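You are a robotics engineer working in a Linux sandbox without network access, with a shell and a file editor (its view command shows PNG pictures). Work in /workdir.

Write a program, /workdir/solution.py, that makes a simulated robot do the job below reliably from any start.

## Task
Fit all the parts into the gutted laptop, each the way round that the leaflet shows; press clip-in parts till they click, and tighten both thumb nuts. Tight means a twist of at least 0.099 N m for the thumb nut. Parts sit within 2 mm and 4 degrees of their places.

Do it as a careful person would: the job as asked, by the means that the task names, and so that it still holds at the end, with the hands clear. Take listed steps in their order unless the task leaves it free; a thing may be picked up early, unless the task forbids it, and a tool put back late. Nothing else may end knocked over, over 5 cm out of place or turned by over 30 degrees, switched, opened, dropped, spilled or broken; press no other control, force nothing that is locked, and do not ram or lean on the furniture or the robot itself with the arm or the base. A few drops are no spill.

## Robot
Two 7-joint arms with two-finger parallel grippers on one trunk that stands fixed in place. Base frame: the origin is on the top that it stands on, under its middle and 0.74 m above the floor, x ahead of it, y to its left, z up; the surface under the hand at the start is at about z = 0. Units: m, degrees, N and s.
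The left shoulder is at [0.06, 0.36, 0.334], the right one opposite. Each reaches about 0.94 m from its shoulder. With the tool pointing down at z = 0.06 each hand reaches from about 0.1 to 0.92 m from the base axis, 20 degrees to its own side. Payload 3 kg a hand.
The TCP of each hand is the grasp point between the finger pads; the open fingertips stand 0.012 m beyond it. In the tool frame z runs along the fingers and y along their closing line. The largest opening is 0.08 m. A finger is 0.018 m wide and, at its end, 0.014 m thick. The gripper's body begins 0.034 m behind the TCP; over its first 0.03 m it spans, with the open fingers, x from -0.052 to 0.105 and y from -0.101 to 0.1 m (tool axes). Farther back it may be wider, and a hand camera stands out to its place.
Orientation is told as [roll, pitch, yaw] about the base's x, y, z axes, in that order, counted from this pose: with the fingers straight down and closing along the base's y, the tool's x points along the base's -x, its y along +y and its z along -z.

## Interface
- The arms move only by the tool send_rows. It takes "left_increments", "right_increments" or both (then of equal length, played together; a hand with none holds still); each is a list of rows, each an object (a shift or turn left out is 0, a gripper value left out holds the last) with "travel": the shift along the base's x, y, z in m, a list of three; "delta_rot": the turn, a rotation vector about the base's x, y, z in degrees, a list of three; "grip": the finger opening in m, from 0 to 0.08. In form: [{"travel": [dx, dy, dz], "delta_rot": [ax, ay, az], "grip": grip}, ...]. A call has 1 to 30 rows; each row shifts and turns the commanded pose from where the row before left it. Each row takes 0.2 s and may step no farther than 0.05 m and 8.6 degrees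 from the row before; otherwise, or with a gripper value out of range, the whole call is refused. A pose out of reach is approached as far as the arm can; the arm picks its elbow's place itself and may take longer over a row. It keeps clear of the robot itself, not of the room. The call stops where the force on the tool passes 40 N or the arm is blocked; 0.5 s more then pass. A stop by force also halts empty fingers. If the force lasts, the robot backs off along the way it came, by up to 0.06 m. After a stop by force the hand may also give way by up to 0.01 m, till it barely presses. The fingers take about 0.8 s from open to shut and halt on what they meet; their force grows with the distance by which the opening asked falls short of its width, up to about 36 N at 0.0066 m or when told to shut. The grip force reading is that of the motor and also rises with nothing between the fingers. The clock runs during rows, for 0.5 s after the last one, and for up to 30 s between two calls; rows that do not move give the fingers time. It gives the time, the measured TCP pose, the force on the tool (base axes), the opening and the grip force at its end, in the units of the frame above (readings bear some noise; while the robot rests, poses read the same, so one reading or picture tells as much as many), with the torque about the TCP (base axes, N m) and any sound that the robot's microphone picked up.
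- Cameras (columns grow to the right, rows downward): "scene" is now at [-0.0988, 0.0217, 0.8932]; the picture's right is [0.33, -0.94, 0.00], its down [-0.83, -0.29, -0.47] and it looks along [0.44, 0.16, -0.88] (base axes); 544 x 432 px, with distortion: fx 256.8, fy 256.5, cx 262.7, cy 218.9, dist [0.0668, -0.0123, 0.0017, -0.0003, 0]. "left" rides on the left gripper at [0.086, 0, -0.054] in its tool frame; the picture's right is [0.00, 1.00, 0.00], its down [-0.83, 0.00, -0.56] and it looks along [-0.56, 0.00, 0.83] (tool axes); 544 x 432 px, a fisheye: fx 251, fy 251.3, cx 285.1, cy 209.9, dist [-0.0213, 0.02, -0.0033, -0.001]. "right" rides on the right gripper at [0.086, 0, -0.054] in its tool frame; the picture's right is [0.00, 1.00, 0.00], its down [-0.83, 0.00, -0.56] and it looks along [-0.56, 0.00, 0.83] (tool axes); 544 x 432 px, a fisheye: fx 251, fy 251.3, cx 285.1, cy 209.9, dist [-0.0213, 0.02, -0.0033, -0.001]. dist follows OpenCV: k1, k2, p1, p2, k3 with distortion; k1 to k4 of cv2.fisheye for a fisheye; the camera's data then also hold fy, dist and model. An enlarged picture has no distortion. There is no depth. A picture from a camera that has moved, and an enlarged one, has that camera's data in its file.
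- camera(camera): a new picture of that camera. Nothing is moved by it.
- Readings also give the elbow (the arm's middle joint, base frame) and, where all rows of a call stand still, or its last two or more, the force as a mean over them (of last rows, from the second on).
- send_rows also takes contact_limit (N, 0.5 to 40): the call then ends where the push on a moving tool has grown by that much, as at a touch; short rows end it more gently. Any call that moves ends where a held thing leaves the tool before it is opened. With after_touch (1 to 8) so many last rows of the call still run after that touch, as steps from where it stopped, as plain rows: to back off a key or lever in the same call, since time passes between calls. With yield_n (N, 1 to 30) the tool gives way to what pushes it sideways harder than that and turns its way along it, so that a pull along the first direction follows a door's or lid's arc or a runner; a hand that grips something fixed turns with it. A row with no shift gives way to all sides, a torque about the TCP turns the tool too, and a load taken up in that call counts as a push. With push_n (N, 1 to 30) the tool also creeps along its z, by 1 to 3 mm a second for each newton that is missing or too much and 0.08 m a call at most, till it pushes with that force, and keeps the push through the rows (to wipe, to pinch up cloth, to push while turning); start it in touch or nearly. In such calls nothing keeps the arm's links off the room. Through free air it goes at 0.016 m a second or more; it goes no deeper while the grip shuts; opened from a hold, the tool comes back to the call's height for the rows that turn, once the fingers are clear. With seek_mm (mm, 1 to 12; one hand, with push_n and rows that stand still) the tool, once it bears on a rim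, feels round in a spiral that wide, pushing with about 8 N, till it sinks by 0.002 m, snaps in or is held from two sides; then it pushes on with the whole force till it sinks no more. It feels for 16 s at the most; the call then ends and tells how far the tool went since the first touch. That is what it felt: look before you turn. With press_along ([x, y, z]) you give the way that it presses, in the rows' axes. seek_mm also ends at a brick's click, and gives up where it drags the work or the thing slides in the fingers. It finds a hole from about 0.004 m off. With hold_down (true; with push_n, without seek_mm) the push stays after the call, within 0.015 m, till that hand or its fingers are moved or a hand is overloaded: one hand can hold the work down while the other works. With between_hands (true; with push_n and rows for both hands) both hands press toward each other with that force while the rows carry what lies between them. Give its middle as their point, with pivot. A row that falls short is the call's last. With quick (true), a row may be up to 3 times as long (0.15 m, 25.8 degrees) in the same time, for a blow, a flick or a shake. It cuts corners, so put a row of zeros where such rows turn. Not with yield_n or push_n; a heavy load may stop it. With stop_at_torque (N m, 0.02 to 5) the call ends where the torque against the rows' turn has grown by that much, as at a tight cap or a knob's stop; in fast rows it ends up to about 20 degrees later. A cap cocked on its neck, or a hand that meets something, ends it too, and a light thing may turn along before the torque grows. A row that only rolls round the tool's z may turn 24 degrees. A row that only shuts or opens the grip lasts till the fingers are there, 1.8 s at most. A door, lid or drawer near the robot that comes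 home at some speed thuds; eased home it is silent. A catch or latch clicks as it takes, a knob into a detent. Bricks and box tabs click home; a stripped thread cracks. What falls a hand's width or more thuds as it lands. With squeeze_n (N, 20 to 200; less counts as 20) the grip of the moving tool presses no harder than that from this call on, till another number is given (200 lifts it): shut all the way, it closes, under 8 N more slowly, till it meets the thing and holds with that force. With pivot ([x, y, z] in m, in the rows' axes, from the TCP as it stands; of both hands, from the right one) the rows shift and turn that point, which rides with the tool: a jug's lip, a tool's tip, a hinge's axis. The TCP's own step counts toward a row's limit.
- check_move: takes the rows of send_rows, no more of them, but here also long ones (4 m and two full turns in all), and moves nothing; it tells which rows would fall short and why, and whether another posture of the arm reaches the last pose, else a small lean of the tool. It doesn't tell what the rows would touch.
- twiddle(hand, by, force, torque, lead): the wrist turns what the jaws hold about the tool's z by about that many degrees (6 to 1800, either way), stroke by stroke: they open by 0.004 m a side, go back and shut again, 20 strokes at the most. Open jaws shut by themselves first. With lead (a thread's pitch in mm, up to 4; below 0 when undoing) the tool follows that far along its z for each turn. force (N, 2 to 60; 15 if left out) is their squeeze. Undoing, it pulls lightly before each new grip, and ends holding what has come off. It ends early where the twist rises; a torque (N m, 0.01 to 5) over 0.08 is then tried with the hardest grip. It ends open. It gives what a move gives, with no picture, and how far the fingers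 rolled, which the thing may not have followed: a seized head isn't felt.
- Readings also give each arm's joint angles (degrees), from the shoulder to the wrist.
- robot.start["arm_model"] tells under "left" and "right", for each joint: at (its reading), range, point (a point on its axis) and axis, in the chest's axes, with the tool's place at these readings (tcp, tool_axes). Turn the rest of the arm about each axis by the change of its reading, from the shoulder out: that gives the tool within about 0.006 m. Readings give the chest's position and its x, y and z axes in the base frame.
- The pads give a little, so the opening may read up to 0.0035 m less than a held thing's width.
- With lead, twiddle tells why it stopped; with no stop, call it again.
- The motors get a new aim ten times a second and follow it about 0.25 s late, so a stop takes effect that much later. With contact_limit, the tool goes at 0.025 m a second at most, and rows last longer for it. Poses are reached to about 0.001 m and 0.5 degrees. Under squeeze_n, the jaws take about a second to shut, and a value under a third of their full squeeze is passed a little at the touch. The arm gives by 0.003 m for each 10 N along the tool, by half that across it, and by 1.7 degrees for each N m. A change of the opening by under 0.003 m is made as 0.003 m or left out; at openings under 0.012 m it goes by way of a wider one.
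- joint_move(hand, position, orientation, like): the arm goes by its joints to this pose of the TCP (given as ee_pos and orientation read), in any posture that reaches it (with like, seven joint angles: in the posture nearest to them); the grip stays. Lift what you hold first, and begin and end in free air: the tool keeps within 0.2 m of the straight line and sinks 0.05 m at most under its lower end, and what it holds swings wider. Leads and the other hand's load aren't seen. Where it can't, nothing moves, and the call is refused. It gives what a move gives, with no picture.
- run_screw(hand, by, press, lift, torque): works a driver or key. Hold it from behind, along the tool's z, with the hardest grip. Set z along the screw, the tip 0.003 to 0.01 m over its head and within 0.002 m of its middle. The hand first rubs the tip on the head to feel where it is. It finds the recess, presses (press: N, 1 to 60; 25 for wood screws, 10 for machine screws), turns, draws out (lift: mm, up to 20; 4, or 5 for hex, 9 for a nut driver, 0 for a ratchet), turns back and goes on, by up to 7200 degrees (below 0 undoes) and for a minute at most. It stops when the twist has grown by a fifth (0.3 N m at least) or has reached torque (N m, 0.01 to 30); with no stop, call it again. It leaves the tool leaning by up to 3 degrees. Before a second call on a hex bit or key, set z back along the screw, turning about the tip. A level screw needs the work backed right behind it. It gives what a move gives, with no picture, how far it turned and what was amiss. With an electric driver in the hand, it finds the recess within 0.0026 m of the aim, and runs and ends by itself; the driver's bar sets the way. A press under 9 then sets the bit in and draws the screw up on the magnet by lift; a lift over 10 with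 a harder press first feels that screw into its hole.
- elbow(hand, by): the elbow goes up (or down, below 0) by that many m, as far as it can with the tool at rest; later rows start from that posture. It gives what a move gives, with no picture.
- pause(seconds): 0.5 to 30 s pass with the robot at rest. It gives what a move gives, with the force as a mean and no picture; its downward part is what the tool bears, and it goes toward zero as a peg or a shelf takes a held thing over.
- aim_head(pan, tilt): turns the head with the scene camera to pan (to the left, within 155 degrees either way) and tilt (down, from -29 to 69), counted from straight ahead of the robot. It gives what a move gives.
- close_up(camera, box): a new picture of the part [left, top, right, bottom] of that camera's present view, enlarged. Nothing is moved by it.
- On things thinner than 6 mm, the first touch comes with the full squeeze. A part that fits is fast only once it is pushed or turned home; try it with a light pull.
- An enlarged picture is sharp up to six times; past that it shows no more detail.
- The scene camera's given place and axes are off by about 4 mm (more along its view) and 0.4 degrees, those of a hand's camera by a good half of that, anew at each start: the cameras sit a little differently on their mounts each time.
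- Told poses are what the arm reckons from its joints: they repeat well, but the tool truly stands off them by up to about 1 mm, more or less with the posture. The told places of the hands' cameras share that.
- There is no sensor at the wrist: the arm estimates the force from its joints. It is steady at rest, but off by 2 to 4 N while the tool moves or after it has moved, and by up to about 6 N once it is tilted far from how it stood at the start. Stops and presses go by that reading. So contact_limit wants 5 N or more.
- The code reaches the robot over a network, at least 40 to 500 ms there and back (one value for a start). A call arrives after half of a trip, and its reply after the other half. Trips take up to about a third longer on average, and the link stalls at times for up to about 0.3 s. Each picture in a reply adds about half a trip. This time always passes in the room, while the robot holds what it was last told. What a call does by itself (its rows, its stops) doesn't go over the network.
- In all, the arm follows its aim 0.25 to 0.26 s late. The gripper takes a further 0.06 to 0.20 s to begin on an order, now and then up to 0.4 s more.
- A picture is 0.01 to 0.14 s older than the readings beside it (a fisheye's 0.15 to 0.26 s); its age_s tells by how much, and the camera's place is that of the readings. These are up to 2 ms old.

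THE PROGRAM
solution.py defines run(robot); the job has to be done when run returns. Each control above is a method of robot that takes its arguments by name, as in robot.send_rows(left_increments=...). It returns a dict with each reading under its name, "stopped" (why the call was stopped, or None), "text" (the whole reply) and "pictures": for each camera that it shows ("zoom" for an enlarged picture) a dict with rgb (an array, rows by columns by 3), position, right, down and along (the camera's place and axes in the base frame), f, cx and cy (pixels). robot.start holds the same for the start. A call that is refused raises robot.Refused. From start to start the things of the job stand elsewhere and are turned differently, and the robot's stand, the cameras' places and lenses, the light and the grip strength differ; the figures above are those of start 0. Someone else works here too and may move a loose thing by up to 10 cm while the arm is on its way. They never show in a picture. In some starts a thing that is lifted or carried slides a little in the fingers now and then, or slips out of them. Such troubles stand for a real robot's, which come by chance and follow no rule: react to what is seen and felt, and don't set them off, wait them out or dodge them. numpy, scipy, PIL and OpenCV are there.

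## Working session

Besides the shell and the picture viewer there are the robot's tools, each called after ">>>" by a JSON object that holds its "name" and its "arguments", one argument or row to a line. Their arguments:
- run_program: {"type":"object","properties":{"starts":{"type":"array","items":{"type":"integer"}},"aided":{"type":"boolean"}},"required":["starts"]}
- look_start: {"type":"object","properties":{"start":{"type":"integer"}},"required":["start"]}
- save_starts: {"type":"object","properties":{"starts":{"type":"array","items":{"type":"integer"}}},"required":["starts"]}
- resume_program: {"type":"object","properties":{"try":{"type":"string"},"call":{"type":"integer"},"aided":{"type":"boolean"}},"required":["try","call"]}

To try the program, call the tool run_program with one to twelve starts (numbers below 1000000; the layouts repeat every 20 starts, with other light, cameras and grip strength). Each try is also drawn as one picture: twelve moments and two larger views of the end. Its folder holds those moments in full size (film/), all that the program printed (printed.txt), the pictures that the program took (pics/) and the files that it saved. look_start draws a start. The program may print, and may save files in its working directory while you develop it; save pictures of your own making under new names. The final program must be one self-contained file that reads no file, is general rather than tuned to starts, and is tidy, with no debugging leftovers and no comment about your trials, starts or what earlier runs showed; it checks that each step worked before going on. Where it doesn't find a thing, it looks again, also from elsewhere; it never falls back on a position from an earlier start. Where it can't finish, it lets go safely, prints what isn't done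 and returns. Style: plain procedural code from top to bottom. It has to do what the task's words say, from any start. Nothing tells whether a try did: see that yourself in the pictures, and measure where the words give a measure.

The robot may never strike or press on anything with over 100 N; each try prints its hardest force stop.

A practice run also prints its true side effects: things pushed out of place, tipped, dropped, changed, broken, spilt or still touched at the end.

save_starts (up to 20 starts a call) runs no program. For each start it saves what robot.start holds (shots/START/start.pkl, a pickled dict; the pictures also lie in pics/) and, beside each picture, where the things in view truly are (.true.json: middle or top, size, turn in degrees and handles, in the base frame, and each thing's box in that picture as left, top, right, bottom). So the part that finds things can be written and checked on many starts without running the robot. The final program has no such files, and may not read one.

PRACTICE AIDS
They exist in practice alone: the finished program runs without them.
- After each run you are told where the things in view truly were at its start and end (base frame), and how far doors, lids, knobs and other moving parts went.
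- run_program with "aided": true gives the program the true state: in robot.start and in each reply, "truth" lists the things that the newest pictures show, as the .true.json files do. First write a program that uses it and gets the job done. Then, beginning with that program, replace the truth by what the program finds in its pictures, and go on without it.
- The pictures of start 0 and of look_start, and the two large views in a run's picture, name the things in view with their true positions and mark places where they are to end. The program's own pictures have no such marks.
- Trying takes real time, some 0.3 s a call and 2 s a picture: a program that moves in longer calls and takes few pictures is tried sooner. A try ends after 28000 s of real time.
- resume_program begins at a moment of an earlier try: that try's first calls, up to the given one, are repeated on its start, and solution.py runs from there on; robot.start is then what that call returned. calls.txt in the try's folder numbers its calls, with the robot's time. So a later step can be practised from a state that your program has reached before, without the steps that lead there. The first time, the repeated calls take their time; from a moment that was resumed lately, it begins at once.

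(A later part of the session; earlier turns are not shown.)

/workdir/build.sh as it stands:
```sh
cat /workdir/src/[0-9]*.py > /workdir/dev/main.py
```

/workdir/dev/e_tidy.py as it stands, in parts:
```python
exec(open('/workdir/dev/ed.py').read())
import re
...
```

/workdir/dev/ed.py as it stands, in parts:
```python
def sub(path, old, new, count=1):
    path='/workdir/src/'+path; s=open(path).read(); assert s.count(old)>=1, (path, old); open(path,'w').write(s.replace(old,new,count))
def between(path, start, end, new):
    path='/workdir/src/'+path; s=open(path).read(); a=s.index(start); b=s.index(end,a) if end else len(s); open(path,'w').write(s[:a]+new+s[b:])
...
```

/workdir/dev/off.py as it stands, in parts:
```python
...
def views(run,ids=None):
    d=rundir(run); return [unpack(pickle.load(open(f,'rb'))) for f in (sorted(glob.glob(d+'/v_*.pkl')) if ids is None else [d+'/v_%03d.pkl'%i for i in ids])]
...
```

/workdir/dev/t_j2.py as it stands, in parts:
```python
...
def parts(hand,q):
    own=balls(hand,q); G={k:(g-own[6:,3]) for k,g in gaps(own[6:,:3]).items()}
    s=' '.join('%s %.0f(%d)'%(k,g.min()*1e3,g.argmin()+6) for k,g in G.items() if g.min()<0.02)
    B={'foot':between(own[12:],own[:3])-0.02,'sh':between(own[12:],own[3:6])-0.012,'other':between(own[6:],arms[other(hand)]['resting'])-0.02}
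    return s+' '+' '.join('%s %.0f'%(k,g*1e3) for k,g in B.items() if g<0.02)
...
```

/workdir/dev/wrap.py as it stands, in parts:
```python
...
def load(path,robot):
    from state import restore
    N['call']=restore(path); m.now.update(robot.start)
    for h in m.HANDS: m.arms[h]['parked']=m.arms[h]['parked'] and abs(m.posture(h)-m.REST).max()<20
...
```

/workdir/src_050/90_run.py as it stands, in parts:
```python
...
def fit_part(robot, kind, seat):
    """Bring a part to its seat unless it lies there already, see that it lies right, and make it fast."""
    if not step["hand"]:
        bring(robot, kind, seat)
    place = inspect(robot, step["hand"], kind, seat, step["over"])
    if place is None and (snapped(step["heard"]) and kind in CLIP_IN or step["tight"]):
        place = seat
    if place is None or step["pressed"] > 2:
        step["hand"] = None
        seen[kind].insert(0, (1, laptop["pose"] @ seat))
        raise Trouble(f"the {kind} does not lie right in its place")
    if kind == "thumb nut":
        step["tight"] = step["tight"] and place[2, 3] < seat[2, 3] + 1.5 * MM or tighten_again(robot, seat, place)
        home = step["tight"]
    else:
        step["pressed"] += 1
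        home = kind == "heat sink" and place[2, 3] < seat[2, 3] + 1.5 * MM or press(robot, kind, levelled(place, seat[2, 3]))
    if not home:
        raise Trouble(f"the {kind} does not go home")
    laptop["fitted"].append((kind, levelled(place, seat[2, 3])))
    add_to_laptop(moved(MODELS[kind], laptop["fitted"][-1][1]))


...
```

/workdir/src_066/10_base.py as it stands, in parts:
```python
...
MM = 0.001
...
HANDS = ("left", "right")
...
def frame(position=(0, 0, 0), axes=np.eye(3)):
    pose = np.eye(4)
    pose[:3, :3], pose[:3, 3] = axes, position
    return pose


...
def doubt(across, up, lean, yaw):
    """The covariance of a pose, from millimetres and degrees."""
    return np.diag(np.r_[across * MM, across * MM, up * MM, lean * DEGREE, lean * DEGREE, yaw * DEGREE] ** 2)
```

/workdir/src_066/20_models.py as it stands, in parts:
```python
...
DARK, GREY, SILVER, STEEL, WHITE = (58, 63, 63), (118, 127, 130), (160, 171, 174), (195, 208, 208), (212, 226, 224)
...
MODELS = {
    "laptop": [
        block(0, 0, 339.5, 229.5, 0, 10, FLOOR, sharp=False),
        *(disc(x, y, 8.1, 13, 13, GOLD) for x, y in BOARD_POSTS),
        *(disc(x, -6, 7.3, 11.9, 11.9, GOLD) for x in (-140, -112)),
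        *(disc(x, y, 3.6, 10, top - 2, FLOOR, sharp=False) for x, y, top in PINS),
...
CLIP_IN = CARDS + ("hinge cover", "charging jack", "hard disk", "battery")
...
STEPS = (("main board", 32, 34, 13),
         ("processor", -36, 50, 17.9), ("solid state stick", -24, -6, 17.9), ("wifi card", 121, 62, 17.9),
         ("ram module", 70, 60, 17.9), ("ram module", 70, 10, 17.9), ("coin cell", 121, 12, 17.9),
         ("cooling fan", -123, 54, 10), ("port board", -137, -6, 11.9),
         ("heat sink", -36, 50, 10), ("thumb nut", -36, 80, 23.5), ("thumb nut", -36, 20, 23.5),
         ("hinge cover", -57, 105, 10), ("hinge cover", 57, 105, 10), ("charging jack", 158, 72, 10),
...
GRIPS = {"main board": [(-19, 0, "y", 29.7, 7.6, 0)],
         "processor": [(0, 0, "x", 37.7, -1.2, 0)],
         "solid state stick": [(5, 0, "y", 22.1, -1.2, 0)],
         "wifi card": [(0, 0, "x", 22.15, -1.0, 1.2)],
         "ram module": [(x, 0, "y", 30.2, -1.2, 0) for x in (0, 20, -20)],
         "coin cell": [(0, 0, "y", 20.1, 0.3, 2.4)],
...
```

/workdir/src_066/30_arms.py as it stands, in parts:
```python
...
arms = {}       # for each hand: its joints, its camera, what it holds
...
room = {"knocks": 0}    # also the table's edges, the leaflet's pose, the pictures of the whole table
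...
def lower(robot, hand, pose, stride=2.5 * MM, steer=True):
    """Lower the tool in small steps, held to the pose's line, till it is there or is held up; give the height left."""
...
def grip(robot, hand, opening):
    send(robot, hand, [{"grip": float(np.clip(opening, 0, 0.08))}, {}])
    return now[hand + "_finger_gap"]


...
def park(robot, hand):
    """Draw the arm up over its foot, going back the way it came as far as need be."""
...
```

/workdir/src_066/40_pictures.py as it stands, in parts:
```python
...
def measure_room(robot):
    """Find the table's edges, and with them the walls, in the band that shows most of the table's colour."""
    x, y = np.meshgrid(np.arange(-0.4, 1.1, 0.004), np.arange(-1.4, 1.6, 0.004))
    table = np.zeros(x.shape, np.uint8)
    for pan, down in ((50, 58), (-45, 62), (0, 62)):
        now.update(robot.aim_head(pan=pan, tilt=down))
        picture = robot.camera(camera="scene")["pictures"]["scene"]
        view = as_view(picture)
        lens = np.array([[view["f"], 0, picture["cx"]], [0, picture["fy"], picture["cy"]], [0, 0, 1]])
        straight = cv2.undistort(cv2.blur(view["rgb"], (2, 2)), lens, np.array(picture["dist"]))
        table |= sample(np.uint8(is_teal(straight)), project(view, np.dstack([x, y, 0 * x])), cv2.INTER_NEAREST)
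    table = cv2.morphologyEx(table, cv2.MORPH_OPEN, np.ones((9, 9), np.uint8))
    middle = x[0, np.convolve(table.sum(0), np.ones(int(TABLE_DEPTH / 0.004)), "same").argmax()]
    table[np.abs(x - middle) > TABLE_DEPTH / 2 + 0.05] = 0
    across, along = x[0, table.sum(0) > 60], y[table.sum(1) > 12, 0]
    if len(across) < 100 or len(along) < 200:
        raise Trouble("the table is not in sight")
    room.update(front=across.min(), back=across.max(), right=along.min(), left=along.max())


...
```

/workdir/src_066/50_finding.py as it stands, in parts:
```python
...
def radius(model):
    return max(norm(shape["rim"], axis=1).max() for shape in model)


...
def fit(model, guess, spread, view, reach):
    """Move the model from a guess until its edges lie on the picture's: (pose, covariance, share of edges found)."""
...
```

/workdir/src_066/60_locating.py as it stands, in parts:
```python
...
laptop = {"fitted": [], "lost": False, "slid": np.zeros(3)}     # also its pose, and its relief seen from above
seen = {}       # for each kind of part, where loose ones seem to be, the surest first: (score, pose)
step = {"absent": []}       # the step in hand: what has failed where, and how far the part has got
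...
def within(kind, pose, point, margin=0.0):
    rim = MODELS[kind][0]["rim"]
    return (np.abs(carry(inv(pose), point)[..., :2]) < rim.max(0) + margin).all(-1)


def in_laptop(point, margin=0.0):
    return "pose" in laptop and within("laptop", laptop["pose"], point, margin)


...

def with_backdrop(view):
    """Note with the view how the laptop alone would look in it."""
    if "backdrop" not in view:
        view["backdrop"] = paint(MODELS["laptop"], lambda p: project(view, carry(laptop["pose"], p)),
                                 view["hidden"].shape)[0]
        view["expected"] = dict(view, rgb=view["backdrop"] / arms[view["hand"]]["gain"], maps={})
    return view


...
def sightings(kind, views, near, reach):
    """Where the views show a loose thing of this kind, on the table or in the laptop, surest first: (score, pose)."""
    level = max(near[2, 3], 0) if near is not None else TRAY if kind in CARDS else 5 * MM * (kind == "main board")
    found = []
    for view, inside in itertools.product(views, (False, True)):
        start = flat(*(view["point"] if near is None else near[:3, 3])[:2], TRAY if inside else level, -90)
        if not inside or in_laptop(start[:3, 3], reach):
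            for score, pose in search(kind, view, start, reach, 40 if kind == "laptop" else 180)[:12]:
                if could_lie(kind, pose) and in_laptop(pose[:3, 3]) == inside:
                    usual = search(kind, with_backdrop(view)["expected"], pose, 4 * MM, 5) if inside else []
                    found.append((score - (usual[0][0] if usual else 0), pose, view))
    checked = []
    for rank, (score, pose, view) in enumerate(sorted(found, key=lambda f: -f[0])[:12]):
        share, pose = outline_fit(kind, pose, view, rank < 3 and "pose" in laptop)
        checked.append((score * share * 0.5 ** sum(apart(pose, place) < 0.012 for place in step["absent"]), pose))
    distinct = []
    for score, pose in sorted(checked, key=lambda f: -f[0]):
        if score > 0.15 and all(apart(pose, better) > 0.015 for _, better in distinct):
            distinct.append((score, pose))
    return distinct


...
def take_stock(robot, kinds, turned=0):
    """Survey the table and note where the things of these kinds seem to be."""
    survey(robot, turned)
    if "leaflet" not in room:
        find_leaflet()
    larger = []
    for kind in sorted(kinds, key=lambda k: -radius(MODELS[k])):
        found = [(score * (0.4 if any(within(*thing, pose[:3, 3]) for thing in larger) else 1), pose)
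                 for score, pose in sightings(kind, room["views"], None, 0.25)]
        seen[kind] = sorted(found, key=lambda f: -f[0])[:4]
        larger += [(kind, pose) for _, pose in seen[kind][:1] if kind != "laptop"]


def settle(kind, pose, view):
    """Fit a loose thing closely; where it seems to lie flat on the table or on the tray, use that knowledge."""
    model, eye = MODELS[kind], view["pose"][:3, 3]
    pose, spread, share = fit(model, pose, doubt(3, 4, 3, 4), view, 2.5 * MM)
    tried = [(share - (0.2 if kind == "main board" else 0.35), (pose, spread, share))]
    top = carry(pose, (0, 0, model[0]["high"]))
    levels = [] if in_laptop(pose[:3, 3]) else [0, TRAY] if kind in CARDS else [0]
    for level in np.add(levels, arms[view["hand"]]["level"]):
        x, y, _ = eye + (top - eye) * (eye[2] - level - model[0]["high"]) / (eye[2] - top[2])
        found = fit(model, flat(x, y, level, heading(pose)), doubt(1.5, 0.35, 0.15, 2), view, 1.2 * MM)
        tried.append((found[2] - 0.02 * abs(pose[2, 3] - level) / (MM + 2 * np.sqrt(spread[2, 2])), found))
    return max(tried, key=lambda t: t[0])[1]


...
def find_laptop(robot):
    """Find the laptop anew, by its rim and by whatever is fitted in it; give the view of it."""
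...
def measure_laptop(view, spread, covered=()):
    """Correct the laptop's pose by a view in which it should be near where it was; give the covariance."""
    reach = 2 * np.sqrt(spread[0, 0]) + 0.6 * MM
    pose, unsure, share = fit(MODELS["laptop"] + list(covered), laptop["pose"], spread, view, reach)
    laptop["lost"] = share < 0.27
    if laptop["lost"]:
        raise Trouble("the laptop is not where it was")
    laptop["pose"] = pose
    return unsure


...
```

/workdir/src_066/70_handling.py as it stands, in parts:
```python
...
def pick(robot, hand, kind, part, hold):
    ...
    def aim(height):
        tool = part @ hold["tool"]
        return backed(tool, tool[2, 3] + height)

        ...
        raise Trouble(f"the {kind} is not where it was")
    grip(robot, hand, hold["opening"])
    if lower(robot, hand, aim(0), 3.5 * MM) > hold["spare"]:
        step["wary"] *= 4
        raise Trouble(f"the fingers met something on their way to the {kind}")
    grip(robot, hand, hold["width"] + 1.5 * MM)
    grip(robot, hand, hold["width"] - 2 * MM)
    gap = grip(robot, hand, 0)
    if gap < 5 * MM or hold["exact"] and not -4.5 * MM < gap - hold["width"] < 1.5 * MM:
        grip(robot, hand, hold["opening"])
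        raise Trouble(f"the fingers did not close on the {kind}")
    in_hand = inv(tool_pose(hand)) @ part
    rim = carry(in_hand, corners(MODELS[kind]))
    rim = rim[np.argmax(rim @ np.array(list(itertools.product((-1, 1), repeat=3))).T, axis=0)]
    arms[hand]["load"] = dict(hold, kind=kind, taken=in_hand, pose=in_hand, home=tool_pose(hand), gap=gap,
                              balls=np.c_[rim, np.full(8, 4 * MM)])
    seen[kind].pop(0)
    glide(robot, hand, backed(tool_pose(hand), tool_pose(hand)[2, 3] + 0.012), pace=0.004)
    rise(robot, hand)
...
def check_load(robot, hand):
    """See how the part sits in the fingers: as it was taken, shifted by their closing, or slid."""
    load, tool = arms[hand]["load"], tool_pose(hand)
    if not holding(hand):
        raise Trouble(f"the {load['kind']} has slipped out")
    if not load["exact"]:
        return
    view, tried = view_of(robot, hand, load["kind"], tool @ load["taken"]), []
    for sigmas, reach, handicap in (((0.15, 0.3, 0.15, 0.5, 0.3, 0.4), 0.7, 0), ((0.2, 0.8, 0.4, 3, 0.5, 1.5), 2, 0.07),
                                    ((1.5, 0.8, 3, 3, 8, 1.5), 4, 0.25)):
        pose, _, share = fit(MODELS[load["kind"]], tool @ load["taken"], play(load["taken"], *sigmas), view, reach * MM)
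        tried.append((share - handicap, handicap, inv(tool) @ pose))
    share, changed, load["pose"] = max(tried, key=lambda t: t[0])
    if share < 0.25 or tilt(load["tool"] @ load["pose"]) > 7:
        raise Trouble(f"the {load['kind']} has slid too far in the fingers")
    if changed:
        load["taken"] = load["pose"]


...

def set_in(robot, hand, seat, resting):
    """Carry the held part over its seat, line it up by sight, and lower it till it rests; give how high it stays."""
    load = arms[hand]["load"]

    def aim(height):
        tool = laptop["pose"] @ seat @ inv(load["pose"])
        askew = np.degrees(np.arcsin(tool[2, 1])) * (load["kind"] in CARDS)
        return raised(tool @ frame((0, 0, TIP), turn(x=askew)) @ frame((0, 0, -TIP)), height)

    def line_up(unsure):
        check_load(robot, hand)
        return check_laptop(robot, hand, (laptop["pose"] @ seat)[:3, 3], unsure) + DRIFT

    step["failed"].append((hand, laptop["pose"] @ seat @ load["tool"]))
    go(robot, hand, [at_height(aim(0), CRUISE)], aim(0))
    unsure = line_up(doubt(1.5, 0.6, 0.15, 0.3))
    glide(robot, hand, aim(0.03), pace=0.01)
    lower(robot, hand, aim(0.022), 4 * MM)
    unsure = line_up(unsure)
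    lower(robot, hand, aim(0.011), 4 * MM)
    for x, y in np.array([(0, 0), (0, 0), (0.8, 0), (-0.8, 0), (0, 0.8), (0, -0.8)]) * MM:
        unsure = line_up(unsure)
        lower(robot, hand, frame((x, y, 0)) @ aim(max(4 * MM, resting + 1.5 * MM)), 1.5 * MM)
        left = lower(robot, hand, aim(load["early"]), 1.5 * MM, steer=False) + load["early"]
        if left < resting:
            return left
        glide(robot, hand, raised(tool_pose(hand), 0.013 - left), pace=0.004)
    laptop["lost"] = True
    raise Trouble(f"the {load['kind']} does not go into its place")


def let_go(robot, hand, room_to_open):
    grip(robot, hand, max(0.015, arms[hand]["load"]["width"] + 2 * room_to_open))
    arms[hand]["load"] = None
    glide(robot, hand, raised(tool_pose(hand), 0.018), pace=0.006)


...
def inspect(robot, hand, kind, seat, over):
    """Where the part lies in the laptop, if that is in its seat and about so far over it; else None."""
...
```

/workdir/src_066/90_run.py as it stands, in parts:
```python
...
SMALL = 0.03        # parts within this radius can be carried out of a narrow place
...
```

```bash
cd /workdir; cat src/90_run.py
```

```text
# ---------------------------------------------------------------- the job

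TRIES = 10
SMALL = 0.03        # parts within this radius can be carried out of a narrow place


def look_round(robot):
    """Measure the room, lift the hands over everything, and find the laptop and the parts."""
    measure_room(robot)
    for hand in HANDS:
        tool = tool_pose(hand)
        glide(robot, hand, frame((-0.02 * (tool[0, 3] > 0.4), 0, max(0, OVER_ALL - tool[2, 3]))) @ tool)
    take_stock(robot, ["laptop", *GRIPS], 90 * ("laptop" in seen))
    if not seen["laptop"]:
        raise Trouble("the laptop is not in sight")
    laptop["pose"] = laptop["home"] = seen["laptop"][0][1]
    for kind in GRIPS.keys() - {"main board"}:      # what is not in sight may lie under the board
        seen[kind] += [(0, levelled(pose, 0)) for _, pose in seen["main board"][:1]]
    add_to_laptop([])


def take(robot, kind, seat):
    """Find the part and pick it up in a grip that suits its seat, moving it out of a corner first if need be."""
    small = radius(MODELS[kind]) < SMALL
    for bother in (6, 10, 15, 25):
        part, view = locate(robot, kind)
        options, rough = seatings(kind, seat, laptop["pose"]), for_either_hand(rough_grips(kind))
        least, among = options[0][0], in_laptop(part[:3, 3], 0.03)
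        exact, rough = (narrowed(kind, options), narrowed(kind, rough)) if among else (options, rough)
        cost, hand, pose, hold = best_plan(kind, variants(kind, part), exact, view)
        cost, fetcher, _, loose = best_plan(kind, [part], rough, view, cost - least - bother)
        if cost > 12 and small and elbow_room(part[None, :3, 3]) < 0.1:
            fetcher, loose = cramped_grip(kind, part, view) or (fetcher, loose)
        place = clear_place(robot, fetcher, kind, part, loose, options) if fetcher else None
        if place is not None:
            pick(robot, fetcher, kind, part, loose)
            lay_down(robot, fetcher, place @ loose["tool"])
        elif hand:
            pick(robot, hand, kind, pose, hold)
            return hand
        elif small and kind != "speaker":
            rake_out(robot, kind, part, view)
        else:
            draw_out(robot, kind, part)
    raise Trouble(f"the {kind} cannot be brought within a good grip")


def bring(robot, kind, seat):
    """Take a part and leave it in its seat; a nut is screwed down at once."""
    options = seatings(kind, seat, laptop["pose"])
    if not options or options[0][0] > 5 and not step["failed"]:
        slide_laptop(robot, seats()[len(laptop["fitted"]):][:4])
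    if not seatings(kind, seat, laptop["pose"]):
        raise Trouble(f"no hand reaches the place of the {kind}")
    hand = take(robot, kind, seat)
    step.update(heard=len(sounds), pressed=0, tight=False, over=0)
    if kind == "thumb nut":
        left = set_in(robot, hand, raised(seat, 3 * MM), 4 * MM) + 3 * MM
        step["hand"] = hand
        step["tight"] = screw_down(robot, hand, left)
    else:
        left = set_in(robot, hand, seat, arms[hand]["load"]["early"] + (4.5 * MM if kind in CLIP_IN else 1.5 * MM))
        step.update(hand=hand, over=min(left, 2 * MM) * (kind in CLIP_IN))
        let_go(robot, hand, 1.2 * MM if kind in HEMMED_IN else 3 * MM)


def fit_part(robot, kind, seat):
    """Bring a part to its seat unless it lies there already, see that it lies right, and make it fast."""
    if not step["hand"]:
        bring(robot, kind, seat)
    place = inspect(robot, step["hand"], kind, seat, step["over"])
    if place is None and (snapped(step["heard"]) and kind in CLIP_IN or step["tight"]):
        place = seat
    if place is None or step["pressed"] > 2:
        step["hand"], laptop["lost"] = None, True
        seen[kind].insert(0, (1, laptop["pose"] @ seat))
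        raise Trouble(f"the {kind} does not lie right in its place")
    down = place[2, 3] < seat[2, 3] + 1.5 * MM
    if kind == "thumb nut":
        step["tight"] = step["tight"] and down or tighten_again(robot, seat, place)
        home = step["tight"]
    else:
        step["pressed"] += 1
        home = kind == "heat sink" and down or press(robot, kind, levelled(place, seat[2, 3]))
    if not home:
        raise Trouble(f"the {kind} does not go home")
    laptop["fitted"].append((kind, levelled(place, seat[2, 3])))
    add_to_laptop(moved(MODELS[kind], laptop["fitted"][-1][1]))


def recover(robot):
    """Put back what is still held, note where a part that slipped out has fallen, and lift the hands."""
    for hand in HANDS:
        load = arms[hand]["load"]
        if holding(hand):
            lay_down(robot, hand, load["home"])
        elif load:
            fallen, arms[hand]["load"] = tool_pose(hand) @ load["pose"], None
            if load["exact"] and apart(fallen, laptop["pose"] @ step["seat"]) < 0.02:
                step["hand"] = hand
            else:
                seen[load["kind"]].insert(0, (1, levelled(fallen, 0)))
        rise(robot, hand)
    if laptop["lost"]:
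        find_laptop(robot)


def persist(robot, tries, action, *arguments):
    """Try an action till it works, putting things in order before each try; tell whether it worked."""
    for _ in range(tries):
        try:
            recover(robot)
            action(robot, *arguments)
            return True
        except (Trouble, robot.Refused, ValueError, LookupError, cv2.error) as trouble:
            print(f"Trouble: {trouble}.")
    return False


def seats():
    return [(kind, frame(np.array(foot) * MM)) for kind, *foot in STEPS]


def get_ready(robot):
    now.update(robot.start)
    learn_arms(robot.start)
    return persist(robot, 2, look_round) and sum(persist(robot, 3, calibrate, hand) for hand in HANDS[::-1]) > 0


def do_step(robot, kind, seat):
    step.update(seat=seat, failed=[], absent=[], wary=1, hand=None, heard=len(sounds), pressed=0, tight=False, over=0)
    return persist(robot, TRIES, fit_part, kind, seat)


def run(robot):
    """Do the leaflet's steps in their order, draw both arms back, and tell what is left undone."""
    if get_ready(robot):
        for kind, seat in seats():
            if not do_step(robot, kind, seat):
                break
    for hand in HANDS:
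        if not persist(robot, 2, park, hand) and arms[hand]["load"]:
            lower(robot, hand, at_height(tool_pose(hand), TIP))
            let_go(robot, hand, 4 * MM)
    for kind, _ in seats()[len(laptop["fitted"]):]:
        print(f"Not done: the {kind}.")
```

```bash
cd /workdir; cat dev/ed.py; cat dev/t_p2.py; cat dev/wrap.py; cat st.sh; cat dev/off.py; ls
```

```text
def sub(path, old, new, count=1):
    path='/workdir/src/'+path; s=open(path).read(); assert s.count(old)>=1, (path, old); open(path,'w').write(s.replace(old,new,count))
def between(path, start, end, new):
    path='/workdir/src/'+path; s=open(path).read(); a=s.index(start); b=s.index(end,a) if end else len(s); open(path,'w').write(s[:a]+new+s[b:])
A,P,F,L,H,R,M,B='30_arms.py','40_pictures.py','50_finding.py','60_locating.py','70_handling.py','90_run.py','20_models.py','10_base.py'
import re,glob,numpy as np,collections,sys
exec(open('/workdir/dev/t_p1.py').read().split("by=collections")[0])
for kind,thr in (('charging jack',2.4),('hinge cover',4.5),('battery',2.4),('coin cell',3.1),('wifi card',2.2),('hard disk',2),('speaker',2)):
  for n in sorted({r[1] for r in rows if r[2]==kind}):
    for hi in (0,1):
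        rs=[r for r in rows if r[2]==kind and r[1]==n and (r[4]>thr)==hi]
        ok=np.array([[float(x) for x in r[5].strip('()').replace('|','').split()] for r in rs if r[5].startswith('(')])
        if len(ok): print(kind,n,'high' if hi else 'low ',len(rs),'bad',len(rs)-len(ok),'mean',ok.mean(0).round(2),'sd',ok.std(0).round(2), np.median([r[4] for r in rs]))
import sys,time,pickle,traceback
sys.path.insert(0,'/workdir/dev')
import numpy as np, cv2
import main as m
np.set_printoptions(suppress=True,linewidth=200,legacy='1.25')
LOG=open('log.txt','w',buffering=1); T0=time.time(); N=dict(pic=0,call=0)
def log(*a): print('%4d %5.0f'%(N['call'],time.time()-T0),*a,file=LOG)
def ps(p):
    e=m.Rotation.from_matrix(p[:3,:3]).as_euler('xyz',degrees=True); return '(%.2f %.2f %.2f | %.2f %.2f %.2f)'%(*(p[:3,3]*1e3),*e)
class Proxy:
    def __init__(s,r): s._r=r; s.start=r.start; s.Refused=r.Refused
    def __getattr__(s,name):
        f=getattr(s._r,name)
        def call(**k):
            N['call']+=1
            try: r=f(**k)
            except s.Refused as e: log(name,'REFUSED',e); N['call']-=1; raise
            if name in('camera','close_up','aim_head','check_move'): return r
            h=k.get('hand') or ('left' if 'left_increments' in k else 'right')
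            opt={a:b for a,b in k.items() if 'increments' not in a and a not in('hand','position','orientation','like')}
            dq=np.abs(np.array(k['like'])-r[h+'_joint angles']).max().round() if 'like' in k else ''
            extra=[l for l in r['text'].split('\n') if not l.startswith(('left_','right_','time_s','chest','head pan','stopped in')) and 'joints allow' not in l]
            rows=k.get(h+'_increments')
            if rows: dq=np.round(np.sum([x.get('travel',[0,0,0]) for x in rows],0)*1e3,1).tolist(),np.round(np.sum([x.get('delta_rot',[0,0,0]) for x in rows],0),1).tolist()
            log(name[:4],h[0],opt or '',dq,'t',r['time_s'],'(%.1f %.1f %.1f)'%tuple(np.array(r[h+'_ee_pos'])*1e3),r[h+'_orientation'],'F',r[h+'_contact_force'],'gap',r[h+'_finger_gap'],'gf',r[h+'_gripper_force'],'STOP %s'%r['stopped'] if r['stopped'] else '',' / '.join(extra)[:400])
            return r
        return call
def pack(v):
    d={k:x for k,x in v.items() if k not in('rgb','hidden','maps')}
    d['jpg']=cv2.imencode('.jpg',np.clip(v['rgb'][...,::-1]*0.85,0,255).astype(np.uint8),[1,96,cv2.IMWRITE_JPEG_SAMPLING_FACTOR,cv2.IMWRITE_JPEG_SAMPLING_FACTOR_444])[1]; d['hid']=cv2.imencode('.png',v['hidden'])[1]; return d
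_pic=m.picture_of
def pic(robot,hand,point,reach):
    v=_pic(robot,hand,point,reach); v['n']=N['pic']; N['pic']+=1; v['hand']=hand; v['tool']=m.tool_pose(hand)
    pickle.dump(pack(v),open('v_%03d.pkl'%v['n'],'wb')); log('picture',v['n'],hand,np.round(point,3),reach); return v
m.picture_of=pic
def save(tag):
    room={k:v for k,v in m.room.items() if k!='views'}; room['seen']=m.seen; room['step']=m.step
    pickle.dump((room,m.arms,{k:v for k,v in m.now.items() if k!='pictures'},dict(m.laptop,model=m.MODELS['laptop']),N['call']),open('ck_%s.pkl'%tag,'wb')); log('CHECKPOINT',tag,'call',N['call'])
def load(path,robot):
    from state import restore
    N['call']=restore(path); m.now.update(robot.start)
    for h in m.HANDS: m.arms[h]['parked']=m.arms[h]['parked'] and abs(m.posture(h)-m.REST).max()<20
def trace(name,show):
    f=getattr(m,name)
    def g(*a,**k):
        t=time.time()
        try: r=f(*a,**k)
        except m.Trouble as e: log('<'+name,'TROUBLE',e); raise
        log('<'+name,'%.1fs'%(time.time()-t),show(a,r)); return r
    setattr(m,name,g)
def trace2(name,show):
    f=getattr(m,name)
    def g(*a,**k):
        t=time.time(); r=f(*a,**k)
        if sys._getframe(1).f_code.co_name!='clear_place': log('<'+name,'%.1fs'%(time.time()-t),show(a,r))
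        return r
    setattr(m,name,g)
def sd(c): 
    s=np.sqrt(np.diag(c)); return '±(%.2f %.2f %.2f | %.2f %.2f %.2f)'%(*(s[:3]*1e3),*np.degrees(s[3:]))
_fit=m.fit
def fit(model,guess,spread,view,reach):
    r=_fit(model,guess,spread,view,reach)
    if sys._getframe(1).f_code.co_name not in('outline_fit','calibrate'):
        log('   fit',sys._getframe(1).f_code.co_name,'v',view.get('n'),ps(r[0]),'d',ps(m.inv(guess)@r[0]),sd(r[1]),'share %.2f'%r[2])
    return r
m.fit=fit
trace('locate',lambda a,r:(a[1],ps(r[0])))
trace('calibrate',lambda a,r:(a[1],ps(m.arms[a[1]]['mount']),ps(m.laptop['pose'])))
trace2('best_plan',lambda a,r:(round(r[0],1),r[1],round(m.heading(r[2])),ps(r[3]['tool']),r[3].get('exact'),round(r[3]['opening']*1e3)) if r[1] else None)
trace('clear_place',lambda a,r:r is not None and ps(r))
trace('pick',lambda a,r:ps(m.arms[a[1]]['load']['pose']@a[4]['tool']))
trace('set_in',lambda a,r:round(r*1e3,1))
trace('press',lambda a,r:r)
trace('push',lambda a,r:round(r*1e3,1))
trace('come_down',lambda a,r:(r[0],ps(r[1])))
trace('draw_out',lambda a,r:'')
trace('slide_laptop',lambda a,r:np.round(m.laptop['slid'],3))
trace('find_laptop',lambda a,r:ps(m.laptop['pose']))
trace('tighten_again',lambda a,r:r)
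trace('lay_down',lambda a,r:'')
trace('screw_down',lambda a,r:r)
trace('find_leaflet',lambda a,r:ps(m.room['leaflet']))
trace('inspect',lambda a,r:r is not None and ps(m.inv(a[3])@r))
trace('fit_part',lambda a,r:a[1])
_pick=m.pick
def pick(*a):
    _pick(*a); save('picked%d'%len(m.laptop['fitted']))
m.pick=pick
def steps(robot,a=None,b=19,go_on=True):
    a=len(m.laptop['fitted']) if a is None else a
    for n,(kind,seat) in list(enumerate(m.seats()))[a:b]:
        log('STEP',n,kind)
        ok=m.do_step(robot,kind,seat)
        if not ok:
            log('FAILED',n,kind); print('FAILED',n,kind)
            if not go_on or n==0: break
            try: m.recover(robot)
            except m.Trouble as e: print(e)
            m.laptop['fitted'].append(('none',np.eye(4)))
        save('done%d'%n)
    for h in m.HANDS: m.persist(robot,2,m.park,h)
def whole(robot,b=19):
    robot=Proxy(robot); ok=m.get_ready(robot); save('ready')
    if ok: steps(robot,0,b)
    return robot
SAID=[]
def _print(*a):
    t=' '.join(map(str,a)); log('SAY',t); SAID.append((len(m.laptop['fitted']),t))
m.print=_print
def report():
    import collections
    c=collections.Counter((n,t.replace('Trouble: ','').replace('the ','')[:60]) for n,t in SAID)
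    print('; '.join('%d %s%s'%(n,t,' x%d'%k if k>1 else '') for (n,t),k in list(c.items())[:12]))
_whole=whole
def whole(robot,b=19):
    try: _whole(robot,b)
    finally: report()
trace('cramped_grip',lambda a,r:r and (r[0],ps(r[1]['tool']),[np.round(j).astype(int).tolist() for j in r[1]['way']]))
trace('rake_plan',lambda a,r:(r[0],ps(r[2]['tool']),ps(r[3]),np.round(r[4],3)))
trace('rake_out',lambda a,r:'')
def resume(robot,run,tag):
    robot=Proxy(robot); load('/workdir/runs/%s/ck_%s.pkl'%(run,tag),robot); return robot
# st.sh run_start step [pattern]: the log of one step
d=/workdir/runs/$1; awk -v s="$2" '$3=="STEP"{on=($4==s)} on' $d/log.txt | grep -E "${3:- <|heard|STOP|REFUSED|STEP|FAILED|picture}" | sed 's/np.float64//g; s/-0\.0\b/0/g; s/\b0\.0\b/0/g; s/(\[0, 0, 0\], \[0, 0, 0\])//; s/, \[0, 0, 0\])/)/; s/ t [0-9.]* / /; s/  */ /g; s/^ *\([0-9]*\) [0-9]* /\1 /; s/ [0-9.]*s / /' | sed "s/stops so far.*//" | cut -c1-${W:-200}
import sys,glob,pickle,json,time; sys.path[:0]=['/workdir/dev','/workdir']
import main as m
from main import *
from mont import mont
np.set_printoptions(suppress=True,linewidth=200)
def unpack(d):
    d=dict(d); d['rgb']=cv2.imdecode(d.pop('jpg'),1)[...,::-1].astype(np.float32)/0.85; d['hidden']=cv2.imdecode(d.pop('hid'),0); return d
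def rundir(run): return sorted(glob.glob(f'/workdir/runs/{run}'))[-1]
def views(run,ids=None):
    d=rundir(run); return [unpack(pickle.load(open(f,'rb'))) for f in (sorted(glob.glob(d+'/v_*.pkl')) if ids is None else [d+'/v_%03d.pkl'%i for i in ids])]
def bgr(v,mask=False):
    im=np.clip(v['rgb'][...,::-1],0,255).astype(np.uint8).copy()
    if mask: im[v['hidden']>0,2]=np.minimum(im[v['hidden']>0,2].astype(int)+50,255)
    return im
def ps(p):
    e=Rotation.from_matrix(p[:3,:3]).as_euler('xyz',degrees=True); return '(%.2f %.2f %.2f | %.2f %.2f %.2f)'%(*(p[:3,3]*1e3),*e)
NAMES={'gutted laptop':'laptop','laptop speaker':'speaker','slim hard disk':'hard disk','flat battery pack':'battery'}
def truth(k):
    out=[]
    for f in glob.glob(f'/workdir/shots/{k}/pics/*.true.json'):
        for t in json.load(open(f))['things']:
            n=NAMES.get(t['name'],t['name']); p=flat(*t['centre'][:2],t['foot_top_z'][0],t['yaw'])
            if n=='heat sink': p=p@flat(.0505,-.008,0)
            if not any(a==n and apart(b,p)<0.003 for a,b in out): out.append((n,p))
    return out
def setup(run,ids=None):
    r,a,n=pickle.load(open(rundir(run)+'/state.pkl','rb')); room.clear(); room.update(r); arms.update(a); now.update(n)
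    room['views']=V=views(run,ids)
    for v in V: v['maps']={}
    return V
def overlay(model,pose,v,col=(255,0,255),im=None):
    pts=visible_edges(model,edge_points(model),pose,v)[0]; im=bgr(v,1) if im is None else im
    for p in project(v,carry(pose,pts)): cv2.circle(im,tuple((p*16).astype(int)),8,col,-1,cv2.LINE_AA,4)
    return im
CARDS=('processor','solid state stick','wifi card','ram module','coin cell')
COUNT={'ram module':2,'speaker':2,'hinge cover':2,'thumb nut':2}
from state import restore, BARE
def ck(path): return restore('/workdir/runs/'+path+'.pkl')
def seat_of(n): return flat(*np.array(STEPS[n][1:])*MM)
def show_fit(model,pose,v,scale=2,span=0.4):
    """edge points: green found, red missed"""
    pts,normal,step,sc=visible_edges(model,edge_points(model),pose,v)
    px=project(v,carry(pose,pts)); tg,clear=find_edges(v,px,normal,step,np.maximum(span*MM,2/sc)*sc)
    miss=((px-tg)*normal).sum(1)/sc; im=cv2.resize(bgr(v,1),None,fx=scale,fy=scale,interpolation=cv2.INTER_CUBIC)
    for p,c,mi,s in zip(px,clear,miss,sc):
        ok=c*(abs(mi)<max(0.25*MM,1/s)); cv2.circle(im,tuple((((p+.5)*scale-.5)*16).astype(int)),20,(0,int(255*ok),int(255*(1-ok))),-1,cv2.LINE_AA,4)
    return im
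def P(x,y,z,a,b,c): return frame(np.array([x,y,z])*MM,turn(a,b,c))
PAL=[(0,0,255),(0,128,255),(0,200,200),(0,200,0),(200,200,0),(255,0,0),(255,0,255),(128,0,128),(0,0,0),(90,90,90),(0,80,140),(140,80,0),(80,140,0),(150,150,255),(255,150,150)]
def scatter(x,y,c=None,xl=None,yl=None,size=(480,400)):
    im=np.full((size[1],size[0],3),255,np.uint8); xl=xl or (min(x),max(x)); yl=yl or (min(y),max(y))
    X=lambda v:int(35+(v-xl[0])/(xl[1]-xl[0])*(size[0]-45)); Y=lambda v:int(size[1]-20-(v-yl[0])/(yl[1]-yl[0])*(size[1]-30))
    for v in np.linspace(*xl,7): cv2.line(im,(X(v),0),(X(v),size[1]-20),(220,)*3); cv2.putText(im,'%.3g'%v,(X(v)-12,size[1]-5),0,.4,(0,0,0))
    for v in np.linspace(*yl,7): cv2.line(im,(35,Y(v)),(size[0],Y(v)),(220,)*3); cv2.putText(im,'%.3g'%v,(0,Y(v)+4),0,.4,(0,0,0))
    for i,(a,b) in enumerate(zip(x,y)): cv2.circle(im,(X(a),Y(b)),2,PAL[int(c[i])%15] if c is not None else (0,0,0),-1)
    return im
build.sh
dev
fl.sh
lg.sh
mont.py
o.png
pics
runs
shots
sm.sh
solution.py
src
src_043
src_050
src_055
src_061
src_064
src_066
st.sh
start0
study.sh
whole.py
```

```bash
cd /workdir; sed -n 1,30p dev/t_p1.py; python dev/t_p2.py 2>&1 | cut -c1-200
```

```text
import re,glob,numpy as np,collections
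rows=[]
for f in sorted(glob.glob('/workdir/runs/06[1-8]_start*/log.txt')):
    kind=None; trip=[]; cur=[]
    L=open(f).read().split('\n')
    for i,l in enumerate(L):
        m=re.search(r' STEP (\d+) (.*)',l)
        if m: kind=m.group(2); n=int(m.group(1)); cur=[]
        if '<pick' in l: cur=[]
        if 'fit check_load' in l:
            d=[float(x) for x in re.search(r' d \(([^)]*)\)',l).group(1).replace('|','').split()]; s=float(l.split('share')[1]); v=int(l.split(' v ')[1].split()[0])
            trip.append((s,d,v))
            if len(trip)==3: cur.append(trip); trip=[]
        if '<set_in' in l and 'TROUBLE' not in l and cur:
            left=float(l.split()[-1]); ins=next((x for x in L[i:] if '<inspect' in x),'')
            t=cur[-1]; rows.append((f.split('/')[-2],n,kind,t,left,ins.split('s ',1)[-1]))
by=collections.defaultdict(list)
for r in rows: by[r[2]].append(r)
for k,rs in by.items():
    s1=np.array([r[3][0][0] for r in rs]); s3=np.array([r[3][2][0] for r in rs]); lf=np.array([r[4] for r in rs]); d3=np.array([np.linalg.norm(r[3][2][1][:3]) for r in rs])
    print('%-18s n %3d s1 %s  s3-s1 %s d3 %s left %s'%(k,len(rs),np.percentile(s1,[1,10,50]).round(2),np.percentile(s3-s1,[50,90,99]).round(2),np.percentile(d3,[50,90,99]).round(1),np.percentile(lf,[1,10,50,90,99]).round(1)))
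for r in rows:
    t=r[3]
    if t[2][0]-max(t[0][0],t[1][0]-0.07)>0.08 and np.linalg.norm(t[2][1][:3])>0.7: print(r[0],r[1],r[2],'v',t[0][2],[x[0] for x in t],t[2][1],'left',r[4],r[5][:50])
charging jack 14 low  63 bad 0 mean [ 0.21  0.11  1.6  -0.01 -0.02 -0.05] sd [0.24 0.32 0.38 0.14 0.27 0.55] 1.3
charging jack 14 high 10 bad 2 mean [ 0.15  0.3   1.91 -0.19  0.02 -0.27] sd [0.47 0.27 0.48 0.57 0.41 1.01] 3.9
hinge cover 12 low  62 bad 0 mean [ 0.12  0.15  1.5  -0.79  0.02 -0.08] sd [0.38 0.19 0.3  0.61 0.2  0.27] 3.1
hinge cover 12 high 10 bad 1 mean [ 0.23  0.03  1.41 -0.54  0.12 -0.04] sd [0.38 0.19 0.38 0.77 0.23 0.4 ] 6.9
hinge cover 13 low  63 bad 0 mean [ 0.15  0.11  1.13 -0.41  0.05 -0.03] sd [0.34 0.24 0.35 0.75 0.18 0.36] 3.0
hinge cover 13 high 7 bad 0 mean [ 0.62  0.14  1.15  0.13  0.05 -0.  ] sd [0.23 0.3  0.41 0.58 0.32 0.23] 6.5
battery 16 low  59 bad 1 mean [ 0.04  0.17  1.63 -0.24 -0.17 -0.01] sd [0.28 0.22 0.41 0.43 0.25 0.1 ] 1.2
battery 16 high 13 bad 0 mean [-0.16  0.07  2.18 -0.09 -0.39 -0.18] sd [0.4  0.53 0.7  0.31 0.37 0.27] 3.9
coin cell 6 low  62 bad 0 mean [ 0.25  0.14  1.17  0.11  0.68 -0.04] sd [0.33 0.24 0.57 0.34 1.12 0.19] 2.6
coin cell 6 high 9 bad 0 mean [ 0.19  0.18  1.07 -0.    0.   -0.06] sd [0.5  0.43 0.51 0.43 1.28 0.36] 3.4
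wifi card 3 low  69 bad 0 mean [ 0.03  0.15  1.17 -0.11  0.03  0.  ] sd [0.3  0.32 0.27 0.27 0.07 0.29] 1.4
wifi card 3 high 2 bad 0 mean [-0.    0.5   1.17 -0.26  0.06  0.62] sd [0.08 0.48 0.28 0.08 0.08 0.86] 3.0999999999999996
hard disk 15 low  68 bad 0 mean [-0.3   0.12  0.43  0.08  0.41  0.02] sd [0.3  0.21 0.33 0.24 0.51 0.12] 0.45
hard disk 15 high 3 bad 0 mean [-0.51  0.22  0.85  0.04  0.24 -0.14] sd [0.54 0.6  0.29 0.12 0.35 0.1 ] 3.0
speaker 17 low  45 bad 0 mean [-0.26 -0.    0.13  0.05  0.2  -0.05] sd [0.26 0.25 0.23 0.15 0.15 0.26] 0.1
speaker 17 high 26 bad 0 mean [-0.23  0.09  0.07 -0.04 -0.02 -0.05] sd [0.16 0.26 0.23 0.12 0.18 0.22] 4.4
speaker 18 low  62 bad 0 mean [ 0.05 -0.16  0.14  0.    0.16 -0.02] sd [0.25 0.27 0.25 0.08 0.22 0.24] 0.2
speaker 18 high 8 bad 0 mean [-0.02 -0.07  0.2  -0.32  0.07  0.02] sd [0.22 0.23 0.32 0.32 0.1  0.2 ] 4.449999999999999
```

```bash
cd /workdir; cat > /tmp/e1.py <<'EOF'
exec(open('/workdir/dev/ed.py').read())
sub(L,'''    reach = 2 * np.sqrt(spread[0, 0]) + 0.6 * MM
    pose, unsure, share = fit(MODELS["laptop"] + list(covered), laptop["pose"], spread, view, reach)
    laptop["lost"] = share < 0.27
''','''    model = MODELS["laptop"] + list(covered)
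    pose, unsure, share = fit(model, laptop["pose"], spread, view, 2 * np.sqrt(spread[0, 0]) + 0.6 * MM)
    if share < 0.6:
        pushed = fit(model, laptop["pose"], doubt(4, 0.6, 0.15, 1), view, 9 * MM)[0]
        pushed = fit(model, pushed, doubt(1.2, 0.6, 0.15, 0.3), view, 2 * MM)
        if pushed[2] > share + 0.1:
            pose, unsure, share = pushed
    laptop["lost"] = share < 0.33
''')
sub(P,'''    table = np.zeros(x.shape, np.uint8)
    for pan''','''    table = room.setdefault("table", np.zeros(x.shape, np.uint8))
    for pan''')
sub(R,'''    take_stock(robot, ["laptop", *GRIPS]''','''    for hand in HANDS:
        park(robot, hand)
    measure_room(robot)
    take_stock(robot, ["laptop", *GRIPS]''')
sub(R,'''"""Measure the room, lift the hands over everything, and find the laptop and the parts."""''','''"""Measure the room, once more with the arms out of the way, and find the laptop and the parts."""''')
sub(H,'''def set_in(robot, hand, seat, resting):
    """Carry the held part over its seat, line it up by sight, and lower it till it rests; give how high it stays."""
''','''def set_in(robot, hand, seat, resting, leeway=0.0):
    """Line the held part up over its seat and lower it till it rests, with leeway at the last try; give how high."""
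''')
sub(H,'''    for x, y in np.array([(0, 0), (0, 0), (0.8, 0), (-0.8, 0), (0, 0.8), (0, -0.8)]) * MM:
        unsure = line_up(unsure)
        lower(robot, hand, frame((x, y, 0)) @ aim(max(4 * MM, resting + 1.5 * MM)), 1.5 * MM)
        left = lower(robot, hand, aim(load["early"]), 1.5 * MM, steer=False) + load["early"]
        if left < resting:
''','''    for x, y, last in [(0, 0, 0), (0, 0, 0), (0.8, 0, 0), (-0.8, 0, 0), (0, 0.8, 0), (0, -0.8, 0), (0, 0, 1)]:
        unsure = line_up(unsure)
        lower(robot, hand, frame((x * MM, y * MM, 0)) @ aim(max(4 * MM, resting + leeway + 1.5 * MM)), 1.5 * MM)
        left = lower(robot, hand, aim(load["early"]), 1.5 * MM, steer=False) + load["early"]
        if left < resting + last * leeway:
''')
sub(R,'''        left = set_in(robot, hand, seat, arms[hand]["load"]["early"] + (4.5 * MM if kind in CLIP_IN else 1.5 * MM))
''','''        resting, leeway = (1.5, 0) if kind not in CLIP_IN else (2.6, 1.9) if is_small(kind) else (4.5, 0)
        left = set_in(robot, hand, seat, arms[hand]["load"]["early"] + resting * MM, leeway * MM)
''')
sub(R,'''SMALL = 0.03        # parts within this radius can be carried out of a narrow place

''','''

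def is_small(kind):
    """Whether the part is one that fits through narrow places and is easily upset."""
    return radius(MODELS[kind]) < 0.03

''')
sub(R,'''    small = radius(MODELS[kind]) < SMALL
''','')
sub(R,'if cost > 12 and small and','if cost > 12 and is_small(kind) and')
sub(R,'elif small and kind','elif is_small(kind) and kind')
sub(H,'tried.append((share - handicap, handicap','tried.append((share + 0.1 * (share > 0.9) - handicap, handicap')
sub(H,'''    grip(robot, hand, max(0.015, arms[hand]["load"]["width"] + 2 * room_to_open))
''','''    load = arms[hand]["load"]
    grip(robot, hand, max(0.015, max(load["width"], load["gap"]) + 2 * room_to_open))
''')
sub(H,'''    if gap < 5 * MM or hold["exact"] and not -4.5 * MM < gap - hold["width"] < 1.5 * MM:
        grip(robot, hand, hold["opening"])
''','''    if gap < 5 * MM or gap > hold["width"] + 1.5 * MM or hold["exact"] and gap < hold["width"] - 4.5 * MM:
        grip(robot, hand, max(hold["opening"], gap + 4 * MM))
''')
sub(R,'''        place = seat
    if place is None or''','''        place = seat
    if place is None:
        find_laptop(robot)
        place = inspect(robot, step["hand"], kind, seat, step["over"])
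    if place is None or''')
sub(R,'''        step["hand"], laptop["lost"] = None, True
''','''        step["hand"] = None
''')
sub(L,'''def with_backdrop(view):''','''def part_of_another(kind, pose):
    """Whether this is where a larger part lies that is yet to be fitted."""
    larger = [name for name, *_ in STEPS[len(laptop["fitted"]):] if radius(MODELS[name]) > radius(MODELS[kind])]
    return any(score > 0.2 and within(name, place, pose[:3, 3]) for name in larger for score, place in seen[name][:1])


def with_backdrop(view):''')
sub(L,'''                    found.append((score - (usual[0][0] if usual else 0), pose, view))
''','''                    score -= usual[0][0] if usual else 0
                    found.append((score * (0.4 if part_of_another(kind, pose) else 1), pose, view))
    if near is not None and in_laptop(near[:3, 3]) and near[2, 3] > 5 * MM:
        found.append((0.5, near, views[0]))
''')
between(L,'''    larger = []
    for kind in sorted(kinds''','''

def settle''','''    for kind in sorted(kinds, key=lambda k: -radius(MODELS[k])):
        seen[kind] = sightings(kind, room["views"], None, 0.25)[:4]
''')
EOF
python /tmp/e1.py && sh build.sh && python dev/unused.py; grep -n "small" src/90_run.py; cat whole.py; cat sm.sh fl.sh lg.sh; ls dev
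```

```text
unused global run
long [] 1904 lines
6:def is_small(kind):
38:        if cost > 12 and is_small(kind) and elbow_room(part[None, :3, 3]) < 0.1:
47:        elif is_small(kind) and kind != "speaker":
68:        resting, leeway = (1.5, 0) if kind not in CLIP_IN else (2.6, 1.9) if is_small(kind) else (4.5, 0)
import sys; sys.path.insert(0,'/workdir/dev')
from wrap import *
def run(robot): whole(robot)
# summary of a run: traces, sounds, stops
sh /workdir/lg.sh '/ <\|heard\|STOP\|REFUSED\|STEP\|FAILED/p' | grep -v "${X:-<zzz}" | sed 's/ [0-9.]*s / /; s/send [lr] .*heard/heard/'
f () 
{ 
    sed 's/-0\.0\b/0/g; s/\b0\.0\b/0/g; s/(\[0, 0, 0\], \[0, 0, 0\])//; s/, \[0, 0, 0\])/)/; s/ t [0-9.]* / /; s/  */ /g; s/^ *\([0-9]*\) [0-9]* /\1 /; s/stops so far.*//' | cut -c1-${W:-190}
}
d=${D:-$(ls -d /workdir/runs/* | tail -1)}; sed -n "$1" $d/log.txt | sed 's/np.float64//g; s/-0\.0\b/0/g; s/\b0\.0\b/0/g; s/(\[0, 0, 0\], \[0, 0, 0\])//; s/, \[0, 0, 0\])/)/; s/ t [0-9.]* / /; s/  */ /g' | cut -c1-${W:-230}
__pycache__
bundle.py
cal_lap.py
cal_left.py
cal_left2.py
cal_parts.py
cal_parts2.py
cal_parts3.py
cal_pts.py
col.py
core.py
dbg_route.py
e1.py
e_tidy.py
ed.py
guard.py
guard2.py
guard3.py
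guard4.py
he12.pkl
jk.py
kin.py
lap.pkl
lg.py
lib.py
main.py
meas.py
mos.py
off.py
p1.pkl
p2.pkl
p3.pkl
p4.pkl
r0a.txt
r0b.txt
r1a.txt
r1b.txt
r2a.txt
r2b.txt
reg.py
releaf.py
rnd.py
s2a.txt
s2b.txt
seen0.pkl
seen1.pkl
seen10.pkl
seen11.pkl
seen12.pkl
seen13.pkl
seen14.pkl
seen15.pkl
seen16.pkl
seen17.pkl
seen18.pkl
seen19.pkl
seen2.pkl
seen3.pkl
seen4.pkl
seen5.pkl
seen6.pkl
seen7.pkl
seen8.pkl
seen9.pkl
show.py
show_case.py
src_v1
state.py
study.py
study2.py
t1.py
t2.py
t3.py
t4.py
t5.py
t_a.py
t_b.py
t_c.py
t_c1.py
t_c2.py
t_c3.py
t_c4.py
t_col.py
t_d1.py
t_det.py
t_f1.py
t_g1.py
t_j1.py
t_j2.py
t_j3.py
t_j4.py
t_j5.py
t_j6.py
t_j7.py
t_k1.py
t_k2.py
t_k3.py
t_k4.py
t_k5.py
t_k6.py
t_leaf.py
t_m1.py
t_m2.py
t_m3.py
t_m4.py
t_m5.py
t_m6.py
t_m7.py
t_mont.py
t_n1.py
t_n2.py
t_n3.py
t_n4.py
t_p1.py
t_p2.py
t_p3.py
t_p4.py
t_p5.py
t_pics.py
t_plan0.py
t_r1.py
t_r2.py
t_show.py
tri.py
unused.py
why.py
wrap.py
```

```bash
cd /workdir; cat > /tmp/e2.py <<'EOF'
exec(open('/workdir/dev/ed.py').read())
sub(L,'''    if near is not None and in_laptop(near[:3, 3]) and near[2, 3] > 5 * MM:
        found.append((0.5, near, views[0]))
''','''    if near is not None and in_laptop(near[:3, 3]) and level > 5 * MM and MODELS[kind][0]["colour"] == DARK:
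        found.append((0.5, near, views[0]))     # its colour hardly tells it from the laptop's floor
''')
EOF
python /tmp/e2.py && sh build.sh && python dev/unused.py; cp whole.py solution.py
```

```text
unused global run
long [] 1904 lines
```

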